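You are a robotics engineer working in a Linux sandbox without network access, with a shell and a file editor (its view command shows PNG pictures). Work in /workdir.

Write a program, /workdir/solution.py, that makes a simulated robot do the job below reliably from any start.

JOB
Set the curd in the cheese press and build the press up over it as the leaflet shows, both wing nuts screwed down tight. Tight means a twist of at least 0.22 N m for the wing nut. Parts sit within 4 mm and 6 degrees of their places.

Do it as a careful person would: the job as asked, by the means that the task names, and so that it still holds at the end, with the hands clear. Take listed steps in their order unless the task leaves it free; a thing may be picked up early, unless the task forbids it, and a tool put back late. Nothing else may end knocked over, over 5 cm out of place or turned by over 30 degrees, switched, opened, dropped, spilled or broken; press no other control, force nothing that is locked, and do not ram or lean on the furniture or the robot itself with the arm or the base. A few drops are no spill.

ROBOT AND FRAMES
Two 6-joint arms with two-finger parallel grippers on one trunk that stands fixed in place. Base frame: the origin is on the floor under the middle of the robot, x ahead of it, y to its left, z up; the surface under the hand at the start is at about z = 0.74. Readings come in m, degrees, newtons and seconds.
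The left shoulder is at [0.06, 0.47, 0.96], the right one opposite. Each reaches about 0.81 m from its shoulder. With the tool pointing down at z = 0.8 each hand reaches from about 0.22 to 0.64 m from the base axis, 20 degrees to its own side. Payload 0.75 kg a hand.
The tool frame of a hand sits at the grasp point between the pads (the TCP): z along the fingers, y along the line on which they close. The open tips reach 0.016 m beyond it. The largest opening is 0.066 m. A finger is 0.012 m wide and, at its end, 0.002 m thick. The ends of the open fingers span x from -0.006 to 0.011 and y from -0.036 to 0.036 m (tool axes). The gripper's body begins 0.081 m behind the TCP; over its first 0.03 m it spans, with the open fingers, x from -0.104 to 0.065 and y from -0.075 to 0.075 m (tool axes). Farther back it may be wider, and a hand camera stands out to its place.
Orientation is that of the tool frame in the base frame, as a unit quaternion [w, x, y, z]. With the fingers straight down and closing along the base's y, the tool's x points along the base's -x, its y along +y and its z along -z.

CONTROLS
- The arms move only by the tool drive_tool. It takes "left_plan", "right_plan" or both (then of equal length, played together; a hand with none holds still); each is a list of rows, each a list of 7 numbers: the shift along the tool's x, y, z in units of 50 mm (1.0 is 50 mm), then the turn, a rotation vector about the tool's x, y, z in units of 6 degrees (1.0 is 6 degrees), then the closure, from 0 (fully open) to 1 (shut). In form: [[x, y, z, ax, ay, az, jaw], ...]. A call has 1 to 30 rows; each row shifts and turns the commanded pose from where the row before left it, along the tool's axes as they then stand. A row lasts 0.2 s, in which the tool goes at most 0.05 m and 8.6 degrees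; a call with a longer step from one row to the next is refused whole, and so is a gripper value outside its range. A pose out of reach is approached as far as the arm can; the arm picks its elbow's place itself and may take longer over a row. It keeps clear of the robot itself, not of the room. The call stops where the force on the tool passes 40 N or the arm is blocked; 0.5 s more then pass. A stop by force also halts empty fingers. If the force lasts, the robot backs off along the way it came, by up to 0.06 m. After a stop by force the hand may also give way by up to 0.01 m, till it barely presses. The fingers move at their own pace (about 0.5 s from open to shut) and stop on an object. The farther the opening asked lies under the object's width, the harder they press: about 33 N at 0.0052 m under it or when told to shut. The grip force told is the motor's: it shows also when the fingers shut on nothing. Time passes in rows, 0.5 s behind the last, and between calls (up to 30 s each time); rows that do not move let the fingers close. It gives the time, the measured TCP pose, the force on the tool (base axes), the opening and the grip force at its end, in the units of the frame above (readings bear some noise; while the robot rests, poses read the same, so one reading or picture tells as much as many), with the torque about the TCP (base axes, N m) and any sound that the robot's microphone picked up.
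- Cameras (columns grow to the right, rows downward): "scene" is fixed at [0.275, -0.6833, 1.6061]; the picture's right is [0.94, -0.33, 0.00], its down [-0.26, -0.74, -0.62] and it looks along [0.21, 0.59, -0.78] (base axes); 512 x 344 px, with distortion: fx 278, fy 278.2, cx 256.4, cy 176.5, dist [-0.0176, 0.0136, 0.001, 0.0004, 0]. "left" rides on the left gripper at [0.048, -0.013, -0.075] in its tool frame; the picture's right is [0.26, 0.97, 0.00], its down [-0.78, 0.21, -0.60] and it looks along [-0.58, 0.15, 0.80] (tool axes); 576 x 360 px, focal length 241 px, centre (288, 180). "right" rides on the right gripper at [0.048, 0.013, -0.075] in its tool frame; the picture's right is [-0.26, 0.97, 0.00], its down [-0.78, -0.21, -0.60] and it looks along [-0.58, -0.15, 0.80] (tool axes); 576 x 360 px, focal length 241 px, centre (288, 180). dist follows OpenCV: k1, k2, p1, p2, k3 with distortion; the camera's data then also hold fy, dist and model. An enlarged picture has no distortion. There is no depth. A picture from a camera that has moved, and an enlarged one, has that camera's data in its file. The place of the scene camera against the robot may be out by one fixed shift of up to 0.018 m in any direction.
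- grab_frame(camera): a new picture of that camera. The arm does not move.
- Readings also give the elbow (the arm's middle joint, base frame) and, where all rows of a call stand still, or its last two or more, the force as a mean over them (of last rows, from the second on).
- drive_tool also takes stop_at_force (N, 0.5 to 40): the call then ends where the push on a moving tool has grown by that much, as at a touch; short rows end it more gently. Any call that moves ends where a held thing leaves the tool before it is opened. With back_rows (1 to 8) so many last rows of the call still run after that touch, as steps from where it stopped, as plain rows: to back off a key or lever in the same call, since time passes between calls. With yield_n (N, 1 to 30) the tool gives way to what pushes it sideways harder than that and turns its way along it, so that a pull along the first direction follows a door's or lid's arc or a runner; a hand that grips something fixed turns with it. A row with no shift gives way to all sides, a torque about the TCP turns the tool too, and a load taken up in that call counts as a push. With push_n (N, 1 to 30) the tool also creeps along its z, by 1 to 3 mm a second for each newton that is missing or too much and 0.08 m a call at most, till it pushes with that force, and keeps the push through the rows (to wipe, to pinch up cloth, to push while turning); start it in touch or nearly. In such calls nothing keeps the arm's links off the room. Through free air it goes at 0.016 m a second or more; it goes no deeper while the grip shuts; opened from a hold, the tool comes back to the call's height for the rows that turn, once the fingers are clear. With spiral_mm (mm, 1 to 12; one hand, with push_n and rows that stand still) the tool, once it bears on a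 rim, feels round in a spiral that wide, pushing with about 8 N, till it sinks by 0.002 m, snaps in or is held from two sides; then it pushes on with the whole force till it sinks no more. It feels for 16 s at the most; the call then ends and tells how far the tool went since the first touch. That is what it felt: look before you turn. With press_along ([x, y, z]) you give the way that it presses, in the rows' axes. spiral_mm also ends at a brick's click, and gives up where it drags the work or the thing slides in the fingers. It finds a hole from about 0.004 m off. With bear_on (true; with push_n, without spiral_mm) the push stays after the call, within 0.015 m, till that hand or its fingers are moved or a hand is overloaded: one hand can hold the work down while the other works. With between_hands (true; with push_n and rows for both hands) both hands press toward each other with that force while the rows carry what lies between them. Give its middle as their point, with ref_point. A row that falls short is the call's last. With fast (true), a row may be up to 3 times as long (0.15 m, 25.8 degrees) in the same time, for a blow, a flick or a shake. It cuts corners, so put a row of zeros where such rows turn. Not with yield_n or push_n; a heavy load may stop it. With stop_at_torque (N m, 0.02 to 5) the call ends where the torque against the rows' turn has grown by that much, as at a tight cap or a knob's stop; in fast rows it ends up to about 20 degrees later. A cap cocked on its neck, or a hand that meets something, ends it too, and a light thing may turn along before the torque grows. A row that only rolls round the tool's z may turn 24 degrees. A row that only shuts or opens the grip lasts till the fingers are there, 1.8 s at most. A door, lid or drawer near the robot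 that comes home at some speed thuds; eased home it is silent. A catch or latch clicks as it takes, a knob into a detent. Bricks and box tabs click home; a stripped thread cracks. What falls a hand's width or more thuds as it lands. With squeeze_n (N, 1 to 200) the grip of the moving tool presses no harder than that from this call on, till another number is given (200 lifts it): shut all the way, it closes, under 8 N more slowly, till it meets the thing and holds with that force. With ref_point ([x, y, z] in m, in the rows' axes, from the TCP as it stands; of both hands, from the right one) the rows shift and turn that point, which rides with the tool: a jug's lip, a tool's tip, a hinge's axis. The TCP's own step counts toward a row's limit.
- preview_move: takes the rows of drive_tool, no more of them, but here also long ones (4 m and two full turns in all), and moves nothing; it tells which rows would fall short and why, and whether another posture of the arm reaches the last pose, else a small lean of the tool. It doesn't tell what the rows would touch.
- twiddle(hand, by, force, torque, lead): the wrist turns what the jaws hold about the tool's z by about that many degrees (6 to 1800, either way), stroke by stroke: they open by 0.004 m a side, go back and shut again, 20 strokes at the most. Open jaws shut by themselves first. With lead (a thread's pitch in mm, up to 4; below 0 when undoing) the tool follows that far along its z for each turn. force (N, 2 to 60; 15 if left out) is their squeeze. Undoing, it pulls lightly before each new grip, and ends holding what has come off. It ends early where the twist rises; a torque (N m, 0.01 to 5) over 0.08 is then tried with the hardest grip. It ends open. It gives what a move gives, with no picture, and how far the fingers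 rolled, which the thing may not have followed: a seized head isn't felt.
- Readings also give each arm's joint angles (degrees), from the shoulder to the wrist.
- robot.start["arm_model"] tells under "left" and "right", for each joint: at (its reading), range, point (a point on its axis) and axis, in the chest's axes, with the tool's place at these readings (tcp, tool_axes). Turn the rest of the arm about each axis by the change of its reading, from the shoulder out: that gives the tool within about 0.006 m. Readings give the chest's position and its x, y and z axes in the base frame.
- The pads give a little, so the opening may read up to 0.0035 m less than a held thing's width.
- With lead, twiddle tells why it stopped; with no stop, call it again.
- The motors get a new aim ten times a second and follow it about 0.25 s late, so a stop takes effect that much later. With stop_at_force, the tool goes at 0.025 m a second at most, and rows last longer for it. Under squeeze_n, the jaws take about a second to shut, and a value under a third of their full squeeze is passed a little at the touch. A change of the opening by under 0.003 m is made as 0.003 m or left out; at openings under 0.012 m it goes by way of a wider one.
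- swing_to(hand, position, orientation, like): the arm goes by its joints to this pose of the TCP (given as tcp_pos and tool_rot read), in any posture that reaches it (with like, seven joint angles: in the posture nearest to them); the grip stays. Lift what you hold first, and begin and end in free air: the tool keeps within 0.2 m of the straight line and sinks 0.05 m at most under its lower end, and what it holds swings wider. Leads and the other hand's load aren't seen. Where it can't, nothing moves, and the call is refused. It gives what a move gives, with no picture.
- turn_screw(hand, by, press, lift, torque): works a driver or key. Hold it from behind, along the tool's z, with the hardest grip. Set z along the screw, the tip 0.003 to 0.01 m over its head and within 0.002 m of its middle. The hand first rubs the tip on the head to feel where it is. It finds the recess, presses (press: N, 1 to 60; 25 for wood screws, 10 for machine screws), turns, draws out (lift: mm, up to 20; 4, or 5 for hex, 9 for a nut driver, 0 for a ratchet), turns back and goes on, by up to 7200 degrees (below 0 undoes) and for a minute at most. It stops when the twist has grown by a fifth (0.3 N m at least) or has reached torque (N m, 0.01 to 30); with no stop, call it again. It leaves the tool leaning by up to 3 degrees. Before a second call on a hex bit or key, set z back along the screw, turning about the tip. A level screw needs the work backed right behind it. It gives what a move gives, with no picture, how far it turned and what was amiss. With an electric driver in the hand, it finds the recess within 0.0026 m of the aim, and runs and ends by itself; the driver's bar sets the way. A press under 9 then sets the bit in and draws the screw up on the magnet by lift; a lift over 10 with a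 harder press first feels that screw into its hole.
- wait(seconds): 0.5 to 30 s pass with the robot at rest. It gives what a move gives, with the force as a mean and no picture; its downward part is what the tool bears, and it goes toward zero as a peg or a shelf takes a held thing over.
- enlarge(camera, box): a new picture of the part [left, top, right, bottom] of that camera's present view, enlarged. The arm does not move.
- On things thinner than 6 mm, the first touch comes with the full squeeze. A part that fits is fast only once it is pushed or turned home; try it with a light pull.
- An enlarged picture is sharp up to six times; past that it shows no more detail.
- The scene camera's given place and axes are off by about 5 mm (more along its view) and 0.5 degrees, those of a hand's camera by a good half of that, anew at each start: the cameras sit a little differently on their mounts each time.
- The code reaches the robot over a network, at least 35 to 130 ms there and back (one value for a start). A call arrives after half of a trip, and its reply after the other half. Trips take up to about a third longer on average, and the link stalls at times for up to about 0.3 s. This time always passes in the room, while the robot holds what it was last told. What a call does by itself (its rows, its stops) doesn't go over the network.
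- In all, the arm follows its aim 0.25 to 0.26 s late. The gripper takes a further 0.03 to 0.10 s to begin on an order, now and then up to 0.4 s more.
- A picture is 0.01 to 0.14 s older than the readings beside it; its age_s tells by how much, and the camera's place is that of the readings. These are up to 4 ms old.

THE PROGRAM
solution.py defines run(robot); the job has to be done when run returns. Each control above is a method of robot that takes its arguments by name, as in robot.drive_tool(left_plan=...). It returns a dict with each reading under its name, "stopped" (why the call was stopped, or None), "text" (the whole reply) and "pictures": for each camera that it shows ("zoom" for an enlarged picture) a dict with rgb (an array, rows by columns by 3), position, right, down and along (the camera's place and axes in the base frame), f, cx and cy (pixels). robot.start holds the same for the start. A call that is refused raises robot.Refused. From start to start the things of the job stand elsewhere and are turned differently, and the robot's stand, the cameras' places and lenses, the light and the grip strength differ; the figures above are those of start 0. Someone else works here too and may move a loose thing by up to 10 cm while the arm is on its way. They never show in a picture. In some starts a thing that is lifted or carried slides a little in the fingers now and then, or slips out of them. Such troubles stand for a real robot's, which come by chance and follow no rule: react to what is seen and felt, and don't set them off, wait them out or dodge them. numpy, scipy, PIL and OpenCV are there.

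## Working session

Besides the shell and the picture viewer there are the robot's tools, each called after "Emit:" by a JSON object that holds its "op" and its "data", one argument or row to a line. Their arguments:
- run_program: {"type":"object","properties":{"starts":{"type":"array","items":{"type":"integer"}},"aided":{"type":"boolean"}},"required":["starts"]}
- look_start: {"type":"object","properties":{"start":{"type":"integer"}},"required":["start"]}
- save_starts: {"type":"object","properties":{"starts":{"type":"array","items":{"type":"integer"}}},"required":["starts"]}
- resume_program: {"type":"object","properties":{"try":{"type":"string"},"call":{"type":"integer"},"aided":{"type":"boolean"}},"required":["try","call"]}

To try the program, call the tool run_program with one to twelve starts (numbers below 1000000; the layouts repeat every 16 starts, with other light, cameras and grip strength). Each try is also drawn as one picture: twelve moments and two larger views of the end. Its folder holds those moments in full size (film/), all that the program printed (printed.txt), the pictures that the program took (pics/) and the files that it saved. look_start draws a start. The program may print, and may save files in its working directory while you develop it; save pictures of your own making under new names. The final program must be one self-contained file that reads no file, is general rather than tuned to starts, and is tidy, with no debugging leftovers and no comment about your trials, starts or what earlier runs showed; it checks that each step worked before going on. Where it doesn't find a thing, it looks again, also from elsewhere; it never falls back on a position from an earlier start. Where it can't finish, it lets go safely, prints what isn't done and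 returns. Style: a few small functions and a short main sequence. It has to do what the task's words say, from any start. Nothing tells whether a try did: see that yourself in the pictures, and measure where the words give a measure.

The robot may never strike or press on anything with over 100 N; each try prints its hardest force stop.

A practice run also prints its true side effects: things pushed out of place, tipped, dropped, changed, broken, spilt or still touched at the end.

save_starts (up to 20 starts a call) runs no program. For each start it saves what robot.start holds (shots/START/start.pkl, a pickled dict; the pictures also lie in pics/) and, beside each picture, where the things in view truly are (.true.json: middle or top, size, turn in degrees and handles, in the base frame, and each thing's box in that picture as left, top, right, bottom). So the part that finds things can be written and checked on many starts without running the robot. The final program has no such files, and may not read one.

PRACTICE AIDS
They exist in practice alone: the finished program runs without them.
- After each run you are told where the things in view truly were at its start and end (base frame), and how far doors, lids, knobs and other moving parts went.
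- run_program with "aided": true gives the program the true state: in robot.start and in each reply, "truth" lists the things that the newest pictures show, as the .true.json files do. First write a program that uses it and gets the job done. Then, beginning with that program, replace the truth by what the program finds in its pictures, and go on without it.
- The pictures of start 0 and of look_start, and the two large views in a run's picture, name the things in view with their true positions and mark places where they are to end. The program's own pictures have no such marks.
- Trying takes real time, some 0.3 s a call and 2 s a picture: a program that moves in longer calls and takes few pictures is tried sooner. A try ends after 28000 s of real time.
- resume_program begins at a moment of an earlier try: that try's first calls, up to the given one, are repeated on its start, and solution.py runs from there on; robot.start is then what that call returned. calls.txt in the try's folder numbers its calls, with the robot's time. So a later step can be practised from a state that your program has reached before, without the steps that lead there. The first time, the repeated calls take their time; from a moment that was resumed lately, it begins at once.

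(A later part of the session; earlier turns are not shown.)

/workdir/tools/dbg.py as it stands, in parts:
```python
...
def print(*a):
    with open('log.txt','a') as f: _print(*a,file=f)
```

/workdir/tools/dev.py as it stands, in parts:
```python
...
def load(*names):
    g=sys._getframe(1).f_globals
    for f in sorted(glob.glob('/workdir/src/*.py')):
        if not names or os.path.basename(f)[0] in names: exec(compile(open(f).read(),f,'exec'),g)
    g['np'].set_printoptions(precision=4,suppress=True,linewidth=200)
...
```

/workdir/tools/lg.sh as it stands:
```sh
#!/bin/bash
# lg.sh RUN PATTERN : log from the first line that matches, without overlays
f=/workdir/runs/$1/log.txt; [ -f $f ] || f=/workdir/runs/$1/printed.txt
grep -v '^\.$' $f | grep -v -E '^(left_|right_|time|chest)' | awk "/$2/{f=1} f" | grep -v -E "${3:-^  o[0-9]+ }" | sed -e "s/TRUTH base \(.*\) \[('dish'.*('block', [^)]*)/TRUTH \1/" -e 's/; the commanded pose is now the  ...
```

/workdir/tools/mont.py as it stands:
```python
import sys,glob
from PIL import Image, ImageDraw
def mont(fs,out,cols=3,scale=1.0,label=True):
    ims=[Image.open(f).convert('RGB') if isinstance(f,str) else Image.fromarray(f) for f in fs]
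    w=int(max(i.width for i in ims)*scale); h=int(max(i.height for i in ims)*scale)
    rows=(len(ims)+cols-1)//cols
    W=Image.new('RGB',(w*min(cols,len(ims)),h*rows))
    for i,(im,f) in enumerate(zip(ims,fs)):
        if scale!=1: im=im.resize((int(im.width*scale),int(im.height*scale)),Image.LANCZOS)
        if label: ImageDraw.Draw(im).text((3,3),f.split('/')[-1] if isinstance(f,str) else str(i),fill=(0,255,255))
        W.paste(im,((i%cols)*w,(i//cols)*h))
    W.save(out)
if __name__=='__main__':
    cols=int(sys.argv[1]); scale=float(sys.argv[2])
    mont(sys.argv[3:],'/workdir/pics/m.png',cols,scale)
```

```bash
cd /workdir; tools/lg.sh 026_start1 calibrated | cut -c1-200 | head -150
```

```text
calibrated [-3.64  1.05  0.    0.    0.    0.42] [68]
  examined [268.43 181.89 741.86] [0.01 0.   1.  ]
dish left lean 10 [ 5. 68. 23.] final call 83
  opening 0.0019
  STOPPED call 93  in row 4 (left hand): the held thing left the tool
TROUBLE the dish slipped out of the fingers
  refound dish [0.28 0.18 0.74] 8.537736462515939e-07
  examined [285.91 184.18 742.45] [0.02 0.01 1.  ]
dish left lean 10 [ 5. 68. 23.] final call 104
  opening 0.0019
  sink 34.0 lag 3.6 [ 0.61  1.06  0.   -0.32  0.9   0.41] [-0.9  1.3  1.9] call 130
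  sink 29.6 lag 2.8 [ 1.34  0.    0.   -0.06  0.06  0.29] [0.8 0.1 4.7] call 132
  sink 29.8 lag 7.0 [ 1.64 -0.82  0.   -0.14  0.01  0.21] [-6.5 13.6  8.8] call 134
  sink 30.0 lag 3.4 [ 1.18 -1.07  0.   -0.21 -0.05  0.02] [-6.7 13.7  2.7] call 137
  no room
  check 0.71 [ 0.44  0.51  0.47 -0.09  0.53  0.  ] 0.4714767830327482
  TRUTH base [0.392, -0.069, 0.857] -86.0 0 [('dish', [-1.0, 0.0, 26.0], 0)]
  examined [583.07  69.49 741.85] [0.   0.02 1.  ]
hoop left lean 20 [ 1. 47. 73.] final call 147
  opening 0.0036
  sink 33.5 lag 2.3 [-0.18  0.43  0.    0.49 -0.38 -0.23] [-3.2  5.8 -1.7] call 174
  sink 31.2 lag 4.4 [ 1.56 -1.24  0.    0.1  -0.14 -0.05] [ 0.9 -4.3  2.6] call 176
  check 0.67 [1.98 0.06 0.42 0.45 0.15 0.  ] 0.42185041767585363
  TRUTH base [0.392, -0.069, 0.857] -86.0 0 [('dish', [-1.0, 0.0, 26.0], 0), ('hoop', [1.0, -0.0, 30.0], 0)]
  examined [369.5  335.78 741.99] [0. 0. 1.]
follower left lean 20 [ 0.  0. 33.] final call 187
  opening 0.0187
  sink 99.5 lag -1.3 [ 0.23 -1.93  0.   -0.99  0.62 -0.13] [ 1.1 -1.9  2.3] call 211
  sink 92.2 lag 0.2 [ 0.01 -0.44  0.   -0.43 -0.42 -0.42] [ 2.3 -1.7  3.3] call 213
  sink 88.4 lag 3.6 [-0.05  0.46  0.   -0.38 -0.27 -0.19] [-5.4  7.   0.8] call 215
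  sink 86.0 lag 5.2 [ 0.26 -0.12  0.   -0.51 -0.19 -0.2 ] [-3.   6.1  1.8] call 217
  sink 85.3 lag 1.8 [-0.4  -0.18  0.   -0.06 -0.03 -0.11] [-6.4 11.6 -0.2] call 220
  sink 80.0 lag 3.8 [-0.85  0.09  0.02  2.    1.51 -0.08] [-0.7 -0.8  3. ] call 222
  check 0.61 [-1.59  0.02  0.05 -0.5  -0.05  0.  ] 0.047743777527614606
  TRUTH base [0.392, -0.069, 0.857] -86.0 0 [('dish', [-1.0, 0.0, 26.0], 0), ('hoop', [0.0, 0.0, 30.0], 0), ('follower', [0.0, 0.0, 78.0], 0)]
  examined [227.9  356.27 739.65] [-0.01 -0.01  1.  ]
block left lean 20 [ 1.  0. 43.] final call 232
  opening 0.0427
  sink 105.6 lag -1.3 [ 0.15  0.23  0.   -0.11 -0.13 -0.15] [  6.2 -12.2  -0.1] call 254
  sink 99.5 lag 0.9 [-0.68  0.99  0.   -0.09  0.09 -0.24] [-2.9  6.1  2. ] call 256
  sink 93.5 lag 1.1 [ 0.45 -0.29  0.    0.11  0.04 -0.05] [ 4.5 -7.4  5.6] call 258
  check 0.60 [-1.96  1.69  0.44  0.04  0.35 -0.14] 0.4426138089621834
  TRUTH [0.392, -0.069, 0.857] -86.0 0]
  examined [ 221.13 -275.3   739.69] [ 0. -0.  1.]
bar right lean 10 [ 4. -2. 20.] via call 268
  opening 0.0334
  set [-0.35  5.3   1.08  0.21  0.02  0.37] [-19.1   5.   21.1]
  examined [ 529.02 -498.33  740.63] [-0.   -0.01  1.  ]
bar right lean 0 [ 4.  0. 20.] final call 292
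  opening 0.0331
  sink 229.6 lag -0.3 [-0.02  1.24  0.    0.14  0.63 -0.23] [11.5 14.7  2.4] call 317
  sink 222.8 lag 0.5 [ 0.25  1.08  0.    0.13 -0.01 -0.12] [11.9 14.7  1.7] call 319
  sink 218.5 lag 3.2 [ 0.17  1.67  0.    0.25 -0.05 -0.22] [ 9.1 13.1  2.9] call 321
  sink 212.4 lag 1.2 [-0.02  1.44  0.    0.07  0.09 -0.15] [10.8 15.4  2.1] call 323
  sink 208.0 lag 3.1 [ 0.25  1.67  0.    0.23 -0.03 -0.29] [10.4 13.2  1.2] call 325
  sink 205.6 lag 6.3 [-0.21  1.51  0.   -0.8  -0.22 -0.11] [ 9.9 13.8  2.8] call 327
  sink 206.6 lag 3.1 [-0.38  1.66  0.   -0.42  0.19 -0.08] [ 7.9 12.8  1.7] call 330
  sink 204.0 lag 8.4 [ 0.09  1.16  0.   -1.83 -0.45 -0.41] [ 8.9 12.4  2.9] call 332
  sink 208.7 lag 4.6 [-0.1   1.76  0.   -0.38  0.01 -0.35] [ 8.7 11.1  2.3] call 335
  sink 206.5 lag 5.7 [-0.23  1.65  0.   -0.46 -0.07 -0.45] [ 9.1 12.8  3.2] call 337
  sink 207.5 lag 3.5 [-0.3   1.45  0.   -0.19 -0.08 -0.54] [ 8.8 11.7  1.2] call 340
  sink 205.5 lag 7.6 [-0.89  1.27  0.   -1.21 -0.32 -0.03] [ 7.6 12.5  4.5] call 342
  sink 205.4 lag 1.3 [-0.09 -0.47  0.   -0.45  0.87 -0.35] [-10.4 -11.2  -5.2] call 351
  sink 199.8 lag 2.1 [ 0.12 -0.66  0.01 -0.21  2.11 -0.39] [12.3 12.3  1.5] call 353
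  sink 195.0 lag 2.6 [ 0.68 -0.08  0.   -0.12  0.76 -0.13] [10.1 11.4  1.5] call 355
  sink 189.1 lag 1.5 [ 0.4  -0.29  0.   -0.17  0.05  0.09] [11.  12.2  0.1] call 357
  sink 184.5 lag 2.5 [ 0.47 -0.3   0.   -0.05 -0.08  0.09] [5.3 7.2 2.2] call 359
  sink 179.6 lag 2.3 [ 0.14 -0.65  0.   -0.06  0.01  0.04] [-2.7 -1.8  0.9] call 361
  sink 175.4 lag 2.9 [ 0.71 -0.61  0.    0.02 -0.23 -0.03] [1.5 2.5 3. ] call 363
  sink 170.8 lag 2.5 [ 0.9  -0.09  0.   -0.02 -0.19 -0.12] [1.3 1.2 3.7] call 365
  sink 167.4 lag 3.7 [ 0.71 -0.36  0.   -0.02 -0.25 -0.04] [0.6 1.1 3. ] call 367
  sink 165.0 lag 4.8 [ 0.72 -0.26  0.   -0.07 -0.1  -0.04] [1.4 0.3 3.7] call 369
  sink 162.1 lag 4.3 [ 0.59 -0.56  0.   -0.09 -0.07  0.06] [0.2 0.5 3.3] call 371
  sink 157.5 lag 2.4 [ 0.52 -0.61  0.   -0.02 -0.07  0.07] [1.  1.8 2.3] call 373
  sink 153.7 lag 3.9 [ 0.56 -0.67  0.   -0.28 -0.2   0.15] [1.1 1.  2.6] call 375
  sink 150.1 lag 3.7 [ 0.39 -0.86  0.   -0.1  -0.32  0.15] [0.5 1.1 3.6] call 377
  sink 147.4 lag 4.7 [ 0.42 -0.71  0.   -0.12 -0.14  0.13] [0.5 0.3 3.1] call 379
  sink 143.7 lag 3.5 [ 0.48 -0.66  0.   -0.09 -0.03  0.2 ] [0.4 1.1 3.9] call 381
  sink 141.5 lag 4.8 [ 0.51 -0.16  0.   -0.04  0.13  0.23] [0.7 0.4 3.7] call 383
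  check 0.76 [0.4  0.31 1.76 0.2  0.1  0.03] 1.7647836854171177
  TRUTH [0.392, -0.069, 0.857] -86.0 0, ('bar', [-1.0, 0.0, 137.0], 0)]
  examined [538.   -60.07 739.4 ] [ 0.01 -0.02  1.  ]
spring right lean 20 [ 0.  0. 38.] final call 393
  opening 0.0154
  sink 234.4 lag 3.9 [ 0.43 -0.58  0.    0.01  0.02  0.08] [3.  3.  9.3] call 418
  sink 233.5 lag 6.6 [ 3.42  2.99  0.02  1.88 -1.92 -0.09] [ 3.6  3.  11.1] call 420
  sink 232.9 lag 2.2 [ 0.18 -0.36  0.   -0.7   0.93 -0.18] [ 1.4 -0.5  3.9] call 425
  sink 225.5 lag -0.4 [ 0.89 -0.19  0.    0.1  -0.22 -0.15] [7.8 6.  2.2] call 427
  sink 219.2 lag 1.1 [-0.61 -2.12  0.02 -2.06  1.51 -0.18] [-0.2 -1.   4.9] call 429
  sink 214.9 lag 3.6 [-1.73 -3.72  0.07 -3.73  3.   -0.48] [3.4 4.1 5.7] call 431
  sink 210.2 lag 2.5 [-1.29 -3.7   0.01 -0.95  0.92 -0.28] [3.3 1.5 4.4] call 433
  sink 203.5 lag 0.5 [-1.4  -4.05  0.   -0.73  0.27 -0.42] [-2.4 -4.2  6.8] call 435
  sink 197.3 lag 1.0 [-0.99 -4.09  0.    0.09 -0.79 -0.27] [-5.  -4.8  7.3] call 437
  sink 188.1 lag -2.0 [-0.92 -3.55  0.01  0.71 -1.16  0.2 ] [-12.6 -12.3   0.4] call 439
  sink 181.2 lag 0.2 [-1.46 -4.36  0.    0.12 -0.36 -0.11] [ -8.2 -10.4   0.1] call 441
  sink 175.6 lag 1.5 [-1.52 -4.05  0.    0.51 -0.63 -0.15] [ -8.5 -10.2   2.8] call 443
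  sink 168.2 lag -0.4 [-2.01 -4.77  0.   -0.21  0.24 -0.24] [-11.  -12.7   0.7] call 445
  sink 164.3 lag 3.4 [-1.52 -5.04  0.01 -1.21  0.84 -0.07] [-4.5 -6.5  8.3] call 447
  sink 160.0 lag 3.1 [-1.98 -5.01  0.02 -1.96  1.44  0.26] [-4.4 -4.3  6.8] call 449
  check 0.30 [-0.35  0.6  -2.13 -0.71  0.66  0.  ] -2.1360757648298256
  TRUTH [0.392, -0.069, 0.857] -85.0 0, ('bar', [0.0, 1.0, 131.0], 4), ('spring', [95.0, -0.0, 150.0], 0)]
  examined [521.56 -22.61 739.52] [ 0.01 -0.01  1.  ]
spring left lean 30 [-1.  0. 38.] final call 459
  opening 0.0154
TROUBLE the spring is not to be seen in the hand
  TRUTH [0.392, -0.069, 0.857] -85.0 0, ('bar', [0.0, 1.0, 131.0], 4), ('spring', [95.0, -0.0, 150.0], 0)]
[483] 675.6271924972534
```

```bash
cd /workdir; tail -8 runs/026_start5/log.txt | cut -c1-200; tail -9 runs/026_start1/log.txt | cut -c1-200; grep -n -E "STOPPED|TRUTH|TROUBLE" runs/026_start5/log.txt | cut -c1-120; ls runs/026_start5 | tail -12; ls runs/026_start1 | tail -12; python3 tools/mont.py 4 0.6 $(ls runs/026_start5/o*.jpg | tail -4) $(ls runs/026_start1/o*.jpg | tail -8)
```

```text
  o254 spring match 0.64 step [ 0.11 -0.02 -0.1  -0.    0.01 -0.01]
  o255 spring match 0.60 step [ 0.67  0.08 -0.04  0.02  0.01 -0.01]
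  opening 0.0165
  o256 spring match 0.61 step [ 0.03  0.06  0.21  0.78 -0.73 -0.  ]
  o258 base match 0.14 step [-0.9  -3.59  0.22  0.   -0.    1.07]
TROUBLE the base is not where it was
  TRUTH base [0.433, 0.018, 0.857] -83.0 0 [('dish', [2.0, -0.0, 26.0], 0), ('hoop', [2.0, 1.0, 30.0], 0), ('follower', [3.0, 2.0, 78.0], 0), ('block', [3.0, 2.0, 92.0], 0), ('bar', [0.0, 0.0, 130.0],
[660] 902.2540292739868
  opening 0.0154
  o177 spring match 0.55 step [ 0.08  0.83  0.41  0.62 -0.04 -0.08]
  o179 base match 0.59 step [ 1.21 -2.09 -0.29 -0.   -0.    0.16]
  o180 base match 0.31 step [-0.2  -0.53 -1.98 -0.   -0.    0.  ]
  o181 base match 0.61 step [-0.35 -0.06 -0.38 -0.   -0.    0.  ]
  o183 spring match 0.24 step [ 1.59 -0.97  0.75 -1.58 -1.44 -0.  ]
TROUBLE the spring is not to be seen in the hand
  TRUTH base [0.392, -0.069, 0.857] -85.0 0 [('dish', [-1.0, 1.0, 26.0], 0), ('hoop', [-2.0, 1.0, 30.0], 0), ('follower', [-2.0, 1.0, 78.0], 0), ('block', [-1.0, 2.0, 92.0], 0), ('bar', [0.0, 1.0, 131
[483] 675.6271924972534
46:  TRUTH base [0.424, 0.018, 0.857] -88.0 0 [('dish', [1.0, -0.0, 26.0], 0)]
143:  TRUTH base [0.424, 0.018, 0.857] -88.0 0 [('dish', [1.0, -0.0, 26.0], 0), ('hoop', [2.0, 1.0, 30.0], 0)]
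163:  STOPPED call 339 drive_tool stopped in row 6 (left hand): the force on the tool passed its limit at 45 N (the read
164:  STOPPED call 340 drive_tool stopped in row 5 (left hand): the force on the tool passed its limit at 47 N (the read
170:TROUBLE the follower does not sit in its place
172:TROUBLE the follower is not where it was
174:TROUBLE the follower is not where it was
197:  TRUTH base [0.424, 0.02, 0.857] -87.0 0 [('dish', [1.0, -0.0, 26.0], 0), ('hoop', [2.0, 1.0, 30.0], 0), ('follower
202:TROUBLE the block is not where it was
226:  TRUTH base [0.424, 0.02, 0.857] -87.0 0 [('dish', [1.0, -0.0, 26.0], 0), ('hoop', [2.0, 1.0, 30.0], 0), ('follower
278:  TRUTH base [0.424, 0.02, 0.857] -87.0 0 [('dish', [1.0, -0.0, 26.0], 0), ('hoop', [2.0, 1.0, 30.0], 0), ('follower
334:TROUBLE the spring does not sit in its place
352:TROUBLE the base is not where it was
353:  TRUTH base [0.433, 0.018, 0.857] -83.0 0 [('dish', [2.0, -0.0, 26.0], 0), ('hoop', [2.0, 1.0, 30.0], 0), ('followe
o250_nut.jpg
o251_nut.jpg
o252_spring.jpg
o253_spring.jpg
o254_spring.jpg
o255_spring.jpg
o256_spring.jpg
o257_base.jpg
o258_base.jpg
pics
printed.txt
solution.py
o175_spring.jpg
o176_spring.jpg
o177_spring.jpg
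o178_base.jpg
o179_base.jpg
o180_base.jpg
o181_base.jpg
o182_spring.jpg
o183_spring.jpg
pics
printed.txt
solution.py
```

View /workdir/pics/m.png

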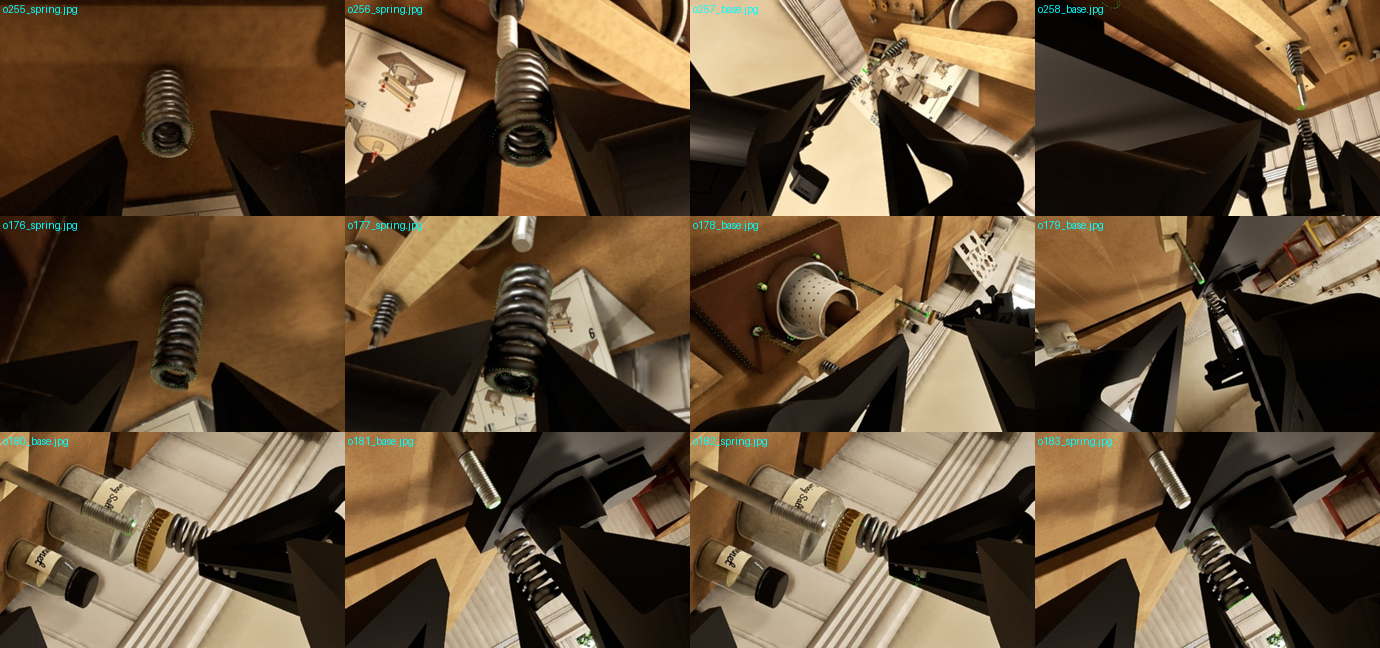

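```bash
cd /workdir; tools/lg.sh 026_start5 calibrated | cut -c1-170 | head -90
```

```text
calibrated [0.34 3.08 0.   0.   0.   0.54] [68]
  examined [301.46 246.96 741.34] [0.02 0.01 1.  ]
dish left lean 0 [ 4. 68. 24.] final call 83
  opening 0.002
  sink 30.5 lag -1.2 [ 0.76 -0.96  0.   -0.24 -0.07  0.46] [-5.3  6.9  0.9] call 105
  sink 29.3 lag 8.1 [ 1.19 -1.1   0.   -0.37 -1.4   0.26] [ 0.5 -1.7  7.1] call 107
  sink 29.1 lag 1.6 [ 0.3  -1.03  0.   -0.09  0.82  0.07] [-4.5  6.   1.1] call 112
  sink 28.0 lag 5.4 [ 0.82 -1.2   0.    0.16 -0.12  0.04] [-2.5  6.6  5.2] call 114
  sink 28.7 lag 4.0 [ 0.46 -0.53  0.   -0.24 -0.32 -0.09] [-3.1  1.   4.3] call 117
  sink 28.4 lag 5.8 [ 0.69 -1.15  0.    0.06 -0.26  0.01] [-3.6  5.1  5.5] call 119
  sink 28.8 lag 3.6 [ 0.4  -0.86  0.   -0.27 -0.22 -0.05] [ 0.6 -1.4  2.6] call 122
  sink 28.4 lag 5.8 [ 0.43 -0.78  0.    0.19 -0.14 -0.05] [-6.6 10.4  5.9] call 124
  sink 27.8 lag 2.1 [ 0.8  -2.09  0.    0.07  0.02 -0.59] [ 2.7 -1.9  7.6] call 133
  check 0.76 [ 0.12 -1.88  1.65  0.16  0.03 -0.58] 1.6450144960030304
  TRUTH base [0.424, 0.018, 0.857] -88.0 0 [('dish', [1.0, -0.0, 26.0], 0)]
  examined [552.7  232.76 738.9 ] [0.01 0.   1.  ]
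hoop left lean 0 [ 4. 47. 72.] final call 143
  opening 0.0035
  sink 37.1 lag 5.6 [ 2.49 -0.59  0.   -0.32 -0.33  0.62] [ 8.7 -9.1 -3.7] call 167
  sink 38.4 lag 4.4 [ 1.31 -2.13  0.   -0.47 -0.16  0.03] [ 0.9 -1.   0.9] call 172
  sink 33.0 lag 2.0 [ 0.38 -1.08  0.   -0.34 -0.05  0.14] [ 1.4 -1.2 -1.2] call 174
  sink 32.9 lag 6.2 [ 0.6  -1.11  0.   -0.27 -0.09  0.08] [-1.7  2.8  2.9] call 176
  sink 32.8 lag 2.8 [ 0.53 -0.55  0.   -0.18 -0.16 -0.02] [-2.3  1.7 -0.2] call 180
  sink 32.7 lag 5.9 [ 0.61 -0.49  0.   -0.14 -0.16 -0.1 ] [-1.4  2.6  3.1] call 182
  sink 32.6 lag 2.8 [-0.29 -0.05  0.   -0.03  0.12 -0.09] [ 7.7 -8.   2.9] call 186
  sink 32.5 lag 5.7 [ 0.21 -0.31  0.   -0.1  -0.06  0.01] [ 7.6 -7.8  5.6] call 188
  sink 32.7 lag 3.9 [-0.49 -0.37  0.    0.71  0.18 -0.33] [-0.7  0.5  0.8] call 198
  sink 33.0 lag 6.3 [ 0.65 -1.37  0.   -0.1  -0.32 -0.01] [ 12.3 -13.4  -1.9] call 200
  sink 36.1 lag 6.3 [ 1.6  -1.45  0.   -0.33 -0.28 -0.02] [-1.2  2.3  2.2] call 205
  sink 34.3 lag 1.2 [ 0.71  0.06  0.    0.01 -0.42  0.07] [ 4.4 -5.1  0.8] call 209
  sink 34.4 lag 7.7 [ 1.73 -1.06  0.    0.13 -0.45  0.13] [-9.4 10.9  1.8] call 211
  sink 35.5 lag 3.9 [-0.01  1.19  0.   -0.01  0.36  0.04] [-6.4  6.2  1. ] call 216
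  sink 35.1 lag 7.1 [ 1.27  0.01  0.    0.08 -0.32  0.13] [ 5.9 -6.1  9.1] call 218
  sink 32.4 lag 0.4 [ 0.32 -0.72  0.    0.   -0.47 -0.13] [-6.   5.7 -1.7] call 228
  sink 32.6 lag 6.0 [ 0.71 -1.11  0.   -0.17 -0.32 -0.19] [-12.3  12.1  -0.6] call 230
  sink 33.2 lag 3.3 [ 0.63 -0.65  0.   -0.07 -0.11  0.23] [ 4.6 -5.   2. ] call 234
  sink 33.3 lag 6.5 [ 1.25 -1.14  0.   -0.06 -0.21  0.27] [ 5.6 -6.4  6.1] call 236
  sink 34.1 lag 3.9 [ 1.45 -0.96  0.   -0.22 -0.17  0.05] [-0.9  0.4  0.3] call 240
  sink 34.1 lag 7.3 [ 1.87 -1.02  0.   -0.19 -0.2   0.05] [ 6.2 -6.3  7.2] call 242
  sink 34.6 lag 3.5 [ 1.04  0.19  0.   -0.21 -0.14  0.23] [-4.2  4.  -1. ] call 246
  sink 34.7 lag 7.4 [ 1.57 -0.4   0.   -0.29 -0.16  0.09] [ 5.4 -4.5  6.5] call 248
  sink 34.3 lag 3.1 [-1.42  1.17  0.    0.6  -0.54 -0.57] [ 1.3 -1.3  0. ] call 258
  sink 34.0 lag 6.9 [-0.51 -0.24  0.    0.17 -0.    0.08] [ 5.9 -8.1  8.2] call 260
  sink 39.4 lag 8.9 [ 4.42 -3.5   0.   -0.6  -0.17  0.01] [-1.4  1.8  5.2] call 264
  sink 38.9 lag 1.9 [-2.11 -1.61  0.   -0.11  0.02  0.13] [-6.1  6.6 -1.7] call 268
  sink 38.0 lag 7.0 [-0.23 -2.01  0.   -0.73 -0.05  0.03] [0.2 0.5 2.4] call 270
  sink 38.8 lag 3.4 [ 2.79 -0.29  0.    0.05 -0.38  0.05] [ 1.  -1.8  1.6] call 274
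  sink 35.6 lag 4.2 [ 2.24 -1.33  0.    0.25 -0.28  0.23] [ 5.4 -7.   7.3] call 276
  sink 35.9 lag 7.5 [ 2.35 -1.27  0.    0.13 -0.15  0.02] [ 6.8 -8.4  3.5] call 278
  sink 34.4 lag 1.4 [ 2.91 -0.7   0.   -0.14 -0.17  0.5 ] [ 0.1 -0.8  1.8] call 289
  sink 31.7 lag 4.7 [ 2.91 -1.5   0.   -0.29 -0.15  0.32] [ 4.6 -5.4  7.6] call 291
  check 0.63 [ 3.15 -1.1   0.92  0.5  -0.39 -0.  ] 0.9158213928056325
  TRUTH base [0.424, 0.018, 0.857] -88.0 0 [('dish', [1.0, -0.0, 26.0], 0), ('hoop', [2.0, 1.0, 30.0], 0)]
  examined [506.13 381.34 740.08] [-0.    0.01  1.  ]
follower left lean 10 [ 2.  0. 32.] final call 301
  opening 0.0186
  sink 103.0 lag 3.3 [-0.07 -0.33  0.02 -2.15 -1.61 -0.02] [ 1.6 -3.   5.2] call 326
  sink 101.0 lag 7.3 [ 0.2  -1.1   0.02 -2.45 -1.51  0.35] [-10.4  12.3   2.8] call 328
  sink 101.7 lag 4.3 [-0.64 -0.1   0.03 -2.83 -2.08  0.05] [-7.5 10.9  2.3] call 332
  sink 102.2 lag 10.3 [ 1.27 -1.87  0.03 -2.92 -1.8   0.22] [-11.6  15.5   3.3] call 334
  STOPPED call 339  in row 6 (left hand): the force on the tool passed its limit at 45 N (the readings are from after the stop)
  STOPPED call 340  in row 5 (left hand): the force on the tool passed its limit at 47 N (the readings are from after the stop)
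  sink 80.6 lag -19.0 [-10.73  14.76   0.01   1.57   1.85   0.02] [-2.3  3.8 20.1] call 343
  check 0.26 [-11.48  19.04   4.69   0.11   4.25  -0.01] 4.645719764527988
TROUBLE the follower does not sit in its place
TROUBLE the follower is not where it was
TROUBLE the follower is not where it was
  examined [421.62  22.77 820.15] [-0.03 -0.09  1.  ]
follower left lean 10 [ 2.  0. 32.] final call 381
  opening 0.0188
  sink 104.0 lag 2.1 [-0.63  0.91  0.   -0.05  0.12 -0.05] [  8.8 -10.3  -0.7] call 403
  sink 93.4 lag -3.3 [ 0.09  0.91  0.    0.25 -0.17 -0.02] [-1.8  1.9  1.5] call 405
  sink 87.4 lag 1.2 [-0.18  0.69  0.    0.19 -0.11 -0.03] [-0.5  0.6  2. ] call 407
  sink 80.2 lag 0.2 [-0.29  0.89  0.    0.39  0.08  0.07] [-1.9  3.   2.4] call 409
  check 0.69 [-0.5   0.83  0.19 -0.33 -0.44  0.08] 0.1893009436602644
  TRUTH base [0.424, 0.02, 0.857] -87.0 0 [('dish', [1.0, -0.0, 26.0], 0), ('hoop', [2.0, 1.0, 30.0], 0), ('follower', [3.0, 2.0, 78.0], 0)]
  examined [299.75 409.16 738.84] [0.   0.01 1.  ]
block left lean 10 [ 5.  0. 41.] final call 419
TROUBLE the block is not where it was
  refound block [0.32 0.49 0.74] 0.0
  examined [321.48 493.13 738.84] [0.01 0.01 1.  ]
block left lean 10 [ 2.  0. 43.] final call 433
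  opening 0.0412
  sink 107.8 lag 1.1 [-1.34  0.36  0.    0.59  0.39 -0.2 ] [ 10.6 -12.3  -1. ] call 456
  sink 103.4 lag 2.6 [-0.46 -0.53  0.   -0.06  0.03 -0.13] [  8.5 -11.6   0. ] call 458
  sink 97.6 lag 1.5 [-0.31 -1.01  0.   -0.64 -0.16 -0.15] [0.1 0.1 2.5] call 460
  sink 92.6 lag 2.0 [-0.01  0.26  0.    0.04  0.06  0.17] [-9.9 10.6  1.3] call 462
  check 0.65 [-2.05  1.52  0.13  0.29  0.04 -0.  ] 0.13437806472590963
  TRUTH [0.424, 0.02, 0.857] -87.0 0]
  examined [ 252.38 -253.7   740.84] [-0.01 -0.09  1.  ]
```

```bash
cd /workdir; sed -n 1,200p src_old24/i_fit.py | head -120; ls runs/026_start3 | grep -v -E '^o[0-9]|^ck'
```

```text
# ---------------------------------------------------------------- building the press

# A part's place on the base (mm): along the rods' line, the height of its foot, and the height at which it meets its guide.
Step = collections.namedtuple("Step", "kind x foot entry guide")
STEPS = [Step("dish", 0, 26, 35, "base"), Step("hoop", 0, 30, 35, "dish"), Step("follower", 0, 78, 105, "hoop"),
         Step("block", 0, 92, 110, "follower"), Step("bar", 0, 137, ROD_TOP, "base"),
         *(Step("spring", x, 155, ROD_TOP, "base") for x in (ROD_X, -ROD_X)), Step("bar", 0, 195, ROD_TOP, "base"),
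         *(Step("washer", x, 213, ROD_TOP, "base") for x in (ROD_X, -ROD_X)),
         *(Step("nut", x, 223, ROD_TOP, "base") for x in (ROD_X, -ROD_X))]
HOVER, PECK, LEDGE = 0.024, 0.007, 206


def guide_of(bench, step):
    return next(thing for thing in bench.things if thing.kind == step.guide)


def at_height(bench, step, height):
    """The part's pose on its way to its place, with its foot at the height (mm)."""
    spot = apply(guide_of(bench, step).pose, step.x * MM * X)
    return shift(*spot[:2], TABLE + height * MM) @ turn(Z, heading(bench.base.pose))


def peephole(bench, arm, tool, points):
    """A pose somewhat above the tool's, from which the camera looks down on the points past the load and the fingers."""
    thing, held = arm.load
    across = (0, -0.02, 0.02, -0.04, 0.04)
    poses = np.array([shift(*by) @ tool for by in itertools.product(across, across, (HOVER, 0.045, 0.065))])
    angles = angles_for(arm.shoulder, poses)
    costs = 0.2 * strain(angles) + np.where(room(arm, angles, bench.things) > 0.01, 0, np.inf)
    costs += 8 * length(poses[:, :3, 3] - place_of(tool))
    for index, pose in enumerate(poses):
        camera = pose @ camera_mount(arm.side)
        eye, local = place_of(camera), apply(inverse(camera), points)
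        seen = (abs(FOCAL * local[:, :2]) < 0.45 * FRAME * local[:, 2:]).all(1)
        seen &= ~hidden(thing.solids, pose @ held, points, eye, 3 * MM) & ~hidden(fingers(arm.opening), pose, points, eye, 3 * MM)
        costs[index] -= 3 * seen.mean() + unit(eye - points.mean(0))[2]
    return poses[costs.argmin()]


def find_mouth(bench, arm, grip, step):
    """Brings the load near its guide and looks at both. Gives the part's pose where it is to meet the guide."""
    (thing, held), guide = arm.load, guide_of(bench, step)
    mouth = tool_for(bench, arm, thing, at_height(bench, step, step.entry), 0, HOVER, grip._replace(pose=inverse(held))) @ held
    points = apply(guide.pose, outer_points(guide.kind))
    apart = np.min([solid.distance(apply(inverse(mouth), points)) for solid in thing.solids], axis=0)
    points = points[apart < 0.02]
    go(bench, arm, peephole(bench, arm, mouth @ inverse(held), points))
    look_at_load(bench, arm)
    view = look(bench, arm, np.r_[points + 8 * MM, points - 8 * MM], guide)
    score, pose = locate(guide.solids, guide.pose, [view], spread_of(2, 0.5, 0.01, 0.01 if step.x else 0.3))
    if score < 0.3:
        raise Trouble(f"the {guide.kind} is not where it was")
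    return pose @ inverse(guide.pose) @ mouth


def sink(bench, arm, pose):
    """Lowers the load to a pose. Gives how far its highest corner stays above that."""
    thing, held = arm.load
    arm.glide([pose @ inverse(held)], 0.004, learn=0)
    look_at_load(bench, arm); print('  sink', round((pose[2, 3] - TABLE) * 1e3), step_between(pose, thing.pose) * U, arm.force, 'call', CALLS[0])
    return (corners_of(thing.solids, thing.pose) - corners_of(thing.solids, pose))[:, 2].max()


def work_in(bench, arm, mouth):
    """Pecks at the likeliest spots round the mouth until the load sinks in. Gives the mouth where it turned out to be."""
    thing, grid = arm.load[0], np.arange(-4, 4.1, 0.2) * MM
    offsets = np.stack(np.meshgrid(grid, grid), -1)
    belief = np.exp(-0.5 * (length(offsets) / (1.2 * MM)) ** 2)
    for _ in range(16):
        aim = shift(*offsets.reshape(-1, 2)[ndimage.gaussian_filter(belief, 3).argmax()]) @ mouth
        arm.settle(shift(0, 0, 3 * MM) @ aim @ inverse(arm.load[1]))
        stuck = sink(bench, arm, shift(0, 0, -PECK) @ aim) > PECK - 2 * MM
        tried = (place_of(thing.pose) - place_of(mouth))[:2]
        if not stuck:
            return shift(*tried) @ mouth
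        belief *= 1 - 0.85 * np.exp(-(length(offsets - tried) / MM) ** 4)
    raise Trouble(f"the {thing.kind} did not go in")


def seat(bench, arm, grip, step):
    """Works the load onto its guide, lowers it as far as it goes freely and the hand has room, and lets it go."""
    thing = arm.load[0]
    mouth, height = find_mouth(bench, arm, grip, step), step.entry
    arm.glide([shift(0, 0, HOVER) @ mouth @ inverse(arm.load[1])])
    if step.entry - step.foot > 10:
        mouth, height = work_in(bench, arm, mouth), step.entry - PECK / MM
    else:
        arm.settle(shift(0, 0, 3 * MM) @ mouth @ inverse(arm.load[1]))
    if step.foot < LEDGE < step.entry:
        down = shift(0, 0, (LEDGE - step.entry) * MM)
        mouth, height = inverse(down) @ work_in(bench, arm, down @ mouth), LEDGE - PECK / MM
    others = [other for other in bench.things if other is not thing]
    for height in np.linspace(height, step.foot, int((height - step.foot) / 18) + 2)[1:]:
        pose = shift(0, 0, (height - step.entry) * MM) @ mouth
        if not np.isfinite(tool_costs(arm, (pose @ inverse(arm.load[1]))[None], grip.opening, 0, 0, others)[0]):
            print('  no room'); break
        if sink(bench, arm, pose) > PECK:
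            break
    rise = place_of(mouth)[2] - place_of(thing.pose)[2] + HOVER
    thing.pose = shift(0, 0, (step.foot - step.entry) * MM) @ mouth
    let_go(arm, grip.opening, rise)


def set_down(bench, arm, grip, pose):
    """Puts the load on the table."""
    thing, held = arm.load
    pose = tool_for(bench, arm, thing, pose, 0, LIFT, grip._replace(pose=inverse(held))) @ held
    go(bench, arm, shift(0, 0, LIFT) @ pose @ inverse(held))
    look_at_load(bench, arm)
    arm.settle(shift(0, 0, 6 * MM) @ pose @ inverse(arm.load[1]), 1.5 * MM)
    arm.glide([pose @ inverse(arm.load[1])], 0.003, learn=0); print('  set', step_between(pose, arm.pose @ arm.load[1]) * U, arm.force)
    thing.pose = pose
    let_go(arm, grip.opening, LIFT)


def fit_part(bench, step):
    thing = next(thing for thing in bench.things if thing.kind == step.kind and not thing.fitted)
    release = max(step.foot, min(step.entry, LEDGE) - PECK / MM)
calls.txt
film
film.png
log.txt
pics
printed.txt
solution.py
```

```bash
cd /workdir; for s in 3 5 6 13; do echo == $s; grep -E "final call|via call|^  sink|TROUBLE|STOPPED|no room" runs/024_start$s/log.txt | awk '/final call|via call/{printf "\n%s %s %s:", $1,$2,$4} /sink/{gsub(/[\[\]]/," "); printf " %s(%.0f,%.0f,%.0f)", $2,$3,$4,$5} /TROUBLE|STOPPED|no room/{printf " [%s]", substr($0,1,50)}' | cut -c1-420; echo; done; python3 - <<'E'
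import json,glob
f=glob.glob('/workdir/shots/0/pics/*scene*.true.json')[0]
for t in json.load(open(f)) if isinstance(json.load(open(f)),list) else json.load(open(f))['things']: print(t['name'],t.get('size'),t['foot_top_z'],t['centre'])
E
```

```text
== 3

dish left 0: 26(0,-1,4)
hoop left 0: 30(-1,1,1)
follower left 0: 98(1,0,1) 88(-0,-1,2) 78(1,-2,1)
block left 0: 103(-1,1,4) 103(-1,2,1) 92(-0,0,3)
bar right 20: 226(-0,-0,2) 199(0,0,1) 183(-0,0,1) 168(0,1,1) 152(0,0,1) [  no room]
spring right 20: 227(1,3,5) 199(1,-0,5) 199(2,1,5) 199(2,1,4) 184(0,1,19)
spring left 0: 226(2,-0,3) 199(0,0,6) 199(-0,1,6) 199(-1,0,1) 184(-0,0,2) 170(0,-0,3) 155(-0,1,1)
bar right 20: 226(0,1,11) 226(-1,1,9) 226(-1,1,10) 226(-1,1,10) 226(-1,1,10) 226(-1,1,11) 226(-0,1,11) 226(0,-0,8) 226(1,-3,8) 226(2,-1,9) 226(2,0,10) 226(-1,1,7) 226(1,-1,3) 226(1,-1,2) 226(1,0,3) 226(0,0,7) [TROUBLE the bar did not go in]

== 5

dish left 0: 26(0,-0,3)
hoop left 0: 30(1,-2,2)
follower left 10: [TROUBLE the follower is not where it was]
follower left 10: 98(-0,-1,2) 88(-1,0,-1) 78(2,-2,0)
block left 10: 103(-1,-0,1) 92(0,-1,3)
bar right 30: 226(0,1,2) 199(0,1,1) 183(-0,-0,1) 168(-0,-0,0) [  no room]
spring right 10: 227(-0,0,-0) 199(0,-0,1) 184(0,0,-1) 170(0,0,1) 155(0,0,0)
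spring right 50: 226(1,1,6) 226(3,2,8) 226(2,1,7) 226(1,-2,5) 226(1,0,6) 226(-1,-1,5) 226(2,-1,5) 199(-0,1,17) 199(-7,1,-6) [  no room]
bar right 30: [TROUBLE the base is not where it was]

== 6

dish left 0: [TROUBLE the base is not where it was]

== 13

dish left 0: 26(0,-2,4)
hoop left 20: 30(1,-3,8)
follower left 10: 98(-0,-0,1) 88(-0,1,1) 78(1,-4,4)
block left 10: 103(-1,1,2) 92(0,-1,7)
bar right 10: 227(1,-0,8) 227(2,0,8) 227(1,0,8) 227(1,0,8) 227(1,-0,8) 227(-1,2,8) 227(1,2,8) 227(0,2,8) 227(3,0,8) 227(2,0,8) 227(-1,2,1) 199(-0,2,2) 184(1,0,1) 168(1,1,2) 153(1,0,1) [  no room]
spring left 20: 227(2,-1,1) 199(1,-0,-1) 184(-0,-0,-1) 170(-0,-0,-0) 155(-0,-0,-1) [TROUBLE the spring is not where it was] [TROUBLE the spring is not where it was] [TROUBLE the spring is not where it was] [TROUBLE the spring is not where it was] [TROUBLE the spring is not where it was] [TROUBLE the spring is not where it was] [TROUBLE the spring is not where it was] [TROUBLE the spring is not where it was]

press base [0.26, 0.17, 0.233] [0.74, 0.973] [0.425, -0.034, 0.857]
whey dish [0.14, 0.14, 0.024] [0.74, 0.764] [0.323, 0.253, 0.752]
curd hoop [0.098, 0.098, 0.075] [0.74, 0.815] [0.631, 0.119, 0.777]
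round follower [0.089, 0.089, 0.032] [0.74, 0.772] [0.601, 0.397, 0.756]
pusher block [0.044, 0.042, 0.045] [0.74, 0.785] [0.238, 0.01, 0.762]
cross bar [0.236, 0.034, 0.018] [0.74, 0.758] [0.226, -0.338, 0.749]
coil spring [0.018, 0.018, 0.04] [0.74, 0.78] [0.553, -0.181, 0.76]
coil spring [0.018, 0.018, 0.04] [0.74, 0.78] [0.598, -0.303, 0.76]
cross bar [0.236, 0.034, 0.018] [0.74, 0.758] [0.348, -0.36, 0.749]
brass washer [0.026, 0.026, 0.003] [0.756, 0.759] [0.505, -0.347, 0.757]
brass washer [0.026, 0.026, 0.003] [0.756, 0.759] [0.521, -0.4, 0.757]
wing nut [0.041, 0.017, 0.021] [0.74, 0.757] [0.587, -0.033, 0.748]
wing nut [0.041, 0.017, 0.021] [0.74, 0.757] [0.251, -0.112, 0.748]
press parts board [0.22, 0.1, 0.022] [0.74, 0.762] [0.475, -0.335, 0.751]
```

View /workdir/runs/026_start3/film.png

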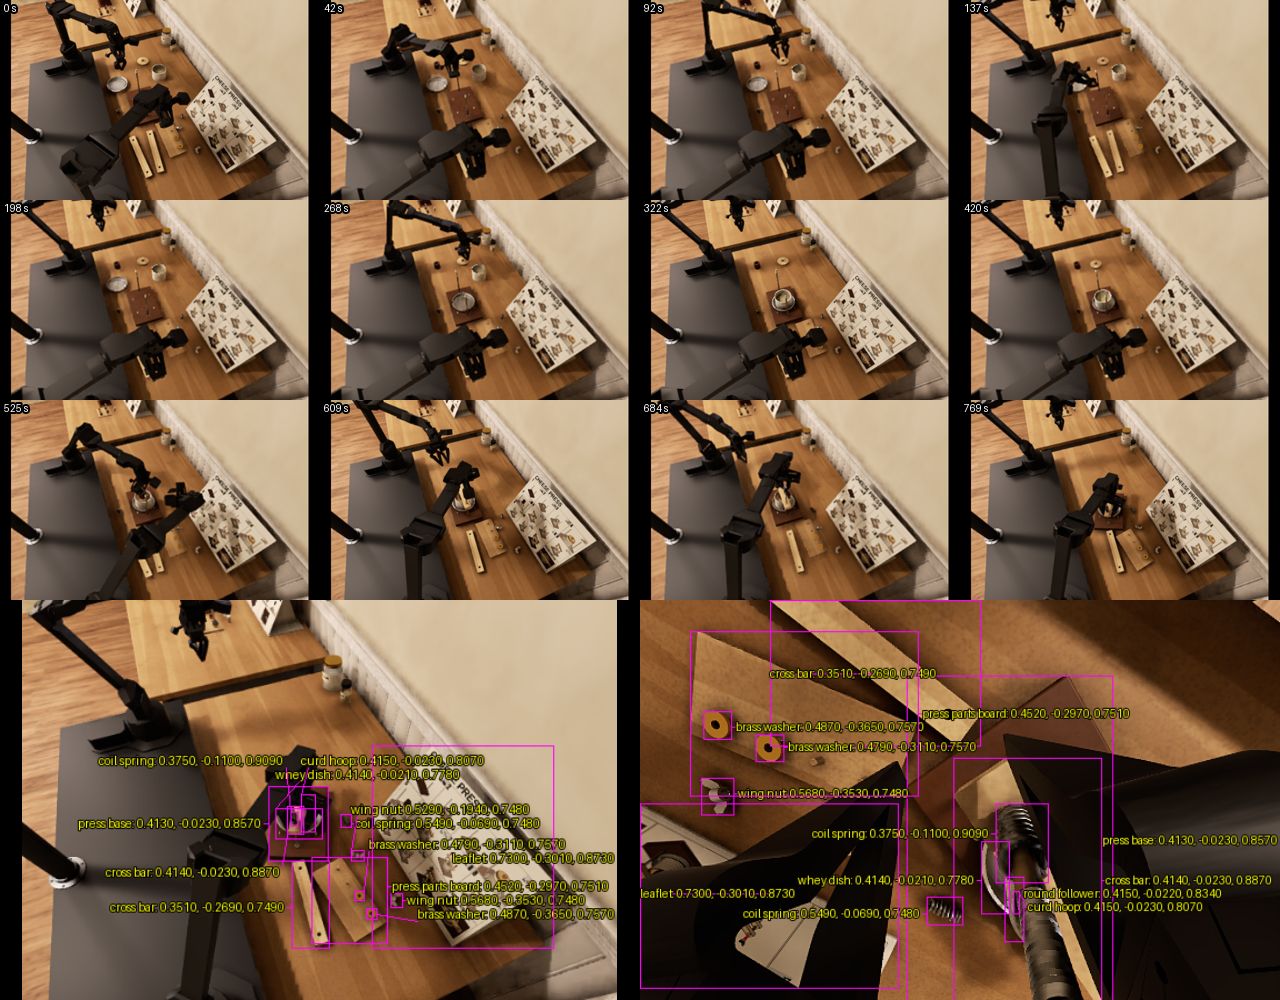

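```bash
cd /workdir; grep -l "left the tool" runs/*/log.txt runs/*/printed.txt 2>/dev/null; for f in $(grep -l "left the tool" runs/*/log.txt runs/*/printed.txt 2>/dev/null); do echo "== $f"; grep -v '^  o[0-9]' $f | grep -B2 -A3 "left the tool" | cut -c1-130 | head -14; done; grep -h -B1 -A1 "is not where it was" runs/02[0-6]*/log.txt | grep refound | head -20; head -c 600 runs/026_start1/calls.txt; sed -n 88,95p runs/026_start1/calls.txt | cut -c1-250
```

```text
runs/022_start3/log.txt
runs/026_start1/log.txt
runs/026_start3/log.txt
runs/015_start3/printed.txt
runs/019_start3/printed.txt
runs/019_start5/printed.txt
runs/020_start3/printed.txt
runs/020_start6/printed.txt
== runs/022_start3/log.txt
  nut z 0.21571576175283091 heading 89.04612438761384
13 opening 0.0398 torque [0.08 0.02 0.13] z 0.2430004387079192 spin -38.749505934781524
  STOPPED call 572 drive_tool stopped in row 20 (right hand): the held thing left the tool; the commanded pose is now the measured
   turned 141.63840797590825 torque [-0.01 -0.06 -0.15] force [1.6 2.9 1.7] z 0.2440338470589809 opening 0.007
time: 956.1
left_tcp_pos: [0.2875, 0.4214, 1.0902]
--
chest axes: [[1.0, 0.0, 0.0], [0.0, 1.0, 0.0], [0.0, 0.0, 1.0]]
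stops so far: 1, the hardest at 40 N
stopped in row 20 (right hand): the held thing left the tool; the commanded pose is now the measured one
    more 141.99589670331574 1.1425112725924862 torque [-0.1  -0.02  0.21] opening 0.007
    more 143.6658934294085 0.9725145464997382 torque [-0.09 -0.01  0.18] opening 0.007
    more 145.1956084812357 0.9427994946725562 torque [-0.07  0.    0.17] opening 0.007
== runs/026_start1/log.txt
dish left lean 10 [ 5. 68. 23.] final call 83
  opening 0.0019
  STOPPED call 93 drive_tool stopped in row 4 (left hand): the held thing left the tool; the commanded pose is now the measured on
TROUBLE the dish slipped out of the fingers
  refound dish [0.28 0.18 0.74] 8.537736462515939e-07
  examined [285.91 184.18 742.45] [0.02 0.01 1.  ]
== runs/026_start3/log.txt
spring right lean 20 [ 0.  0. 38.] final call 396
  opening 0.0152
  STOPPED call 407 drive_tool stopped in row 5 (right hand): the held thing left the tool; the commanded pose is now the measured 
TROUBLE the spring slipped out of the fingers
  refound spring [ 0.54 -0.07  0.75] 90.0
  examined [241.53  41.49 739.14] [0.02 0.03 1.  ]
== runs/015_start3/printed.txt
nut right lean 40 final call 388
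  opening 0.0386
  STOPPED call 408 drive_tool stopped in row 5 (right hand): the held thing left the tool; the commanded pose is now the measured 
  settled [-2.01 -0.35 -1.55  0.06  0.04  0.01] call 411
  down [-0.05 -0.18  0.63  0.05 -0.11 -0.03] [1.  1.7 4.2] call 412
  TRUTH base [0.393, 0.031, 0.857] -93.0 0 [('dish', [-1.0, -1.0, 26.0], 0), ('hoop', [0.0, -0.0, 30.0], 0), ('follower', [1.0, 1.
== runs/019_start3/printed.txt
block left lean 0 [ 4.  0. 42.] final call 153
  opening 0.0421
  STOPPED call 164 drive_tool stopped in row 6 (left hand): the held thing left the tool; the commanded pose is now the measured o
  SOUND call 164 ['heard: thud']
TROUBLE the left arm found no clear way
  TRUTH base [0.393, 0.031, 0.857] -93.0 0 [('dish', [1.0, 1.0, 26.0], 0), ('hoop', [0.0, -0.0, 30.0], 0), ('follower', [1.0, 1.0,
== runs/019_start5/printed.txt
dish left lean 0 [ 4. 68. 24.] final call 78
  opening 0.002
  STOPPED call 89 drive_tool stopped in row 5 (left hand): the held thing left the tool; the commanded pose is now the measured on
TROUBLE the left arm found no clear way
  TRUTH base [0.424, 0.018, 0.857] -88.0 0 []
[90] 208.7177610397339
== runs/020_start3/printed.txt
  set [ 0.58  0.74  0.27  0.14 -0.15  0.12] [ 1.1 -0.1  3. ]
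nut right lean 40 [11.  0. 22.] final call 411
  STOPPED call 422 drive_tool stopped in row 3 (right hand): the held thing left the tool; the commanded pose is now the measured 
TROUBLE the nut slipped out of the fingers
  refound nut [ 0.34 -0.31  0.75] 90.0
nut right lean 70 [13.  0. 16.] final call 431
--
nut right lean 50 [-7.  0. 26.] final call 465
  opening 0.039
  STOPPED call 476 drive_tool stopped in row 25 (right hand): the held thing left the tool; the commanded pose is now the measured
  SOUND call 476 ['heard: thud']
TROUBLE the nut slipped out of the fingers
  refound nut [ 0.24 -0.02  0.75] 90.0
== runs/020_start6/printed.txt
calibrated [0.25 1.14 0.   0.   0.   0.94] [67]
dish left lean 0 [ 4. 68. 24.] final call 79
  STOPPED call 89 drive_tool stopped in row 5 (left hand): the held thing left the tool; the commanded pose is now the measured on
TROUBLE the dish slipped out of the fingers
dish left lean 0 [ 4. 68. 24.] final call 96
  opening 0.002
--
bar right lean 20 [ 0.  0. 21.] final call 218
  opening 0.0341
  STOPPED call 229 drive_tool stopped in row 1 (right hand): the held thing left the tool; the commanded pose is now the measured 
TROUBLE the bar slipped out of the fingers
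bar right lean 20 [ 0.  0. 21.] final call 236
  opening 0.0332
  refound nut [ 0.48 -0.4   0.75] 71.0
  refound follower [0.51 0.33 0.74] 8.537736462515939e-07
  refound follower [0.47 0.42 0.74] 3.52019892386405e-06
  refound block [0.32 0.49 0.74] 0.0
1 1.2 s drive_tool
2 4.5 s drive_tool
3 5.7 s drive_tool
4 8.1 s drive_tool
5 8.1 s grab_frame
6 9.3 s drive_tool
7 9.3 s enlarge
8 10.7 s drive_tool
9 10.8 s enlarge
10 12.1 s drive_tool
11 12.2 s enlarge
12 17.1 s drive_tool
13 17.2 s enlarge
14 24.6 s drive_tool
15 25.3 s drive_tool
16 25.4 s enlarge
17 29.9 s drive_tool
18 29.9 s enlarge
19 36.4 s drive_tool
20 36.4 s enlarge
21 43.2 s drive_tool
22 43.3 s enlarge
23 48.3 s drive_tool
24 48.4 s enlarge
25 55.9 s drive_tool
26 57.4 s drive_tool
27 57.5 s enlarge
28 65.4 s drive_tool
29 71.9 s drive_tool
30 72.9 s drive_tool
31 73.0 s enlarg88 225.5 s enlarge
89 226.6 s drive_tool
90 227.5 s drive_tool
91 228.7 s drive_tool
92 230.1 s drive_tool
93 233.4 s drive_tool
94 234.5 s drive_tool
95 236.1 s drive_tool
```

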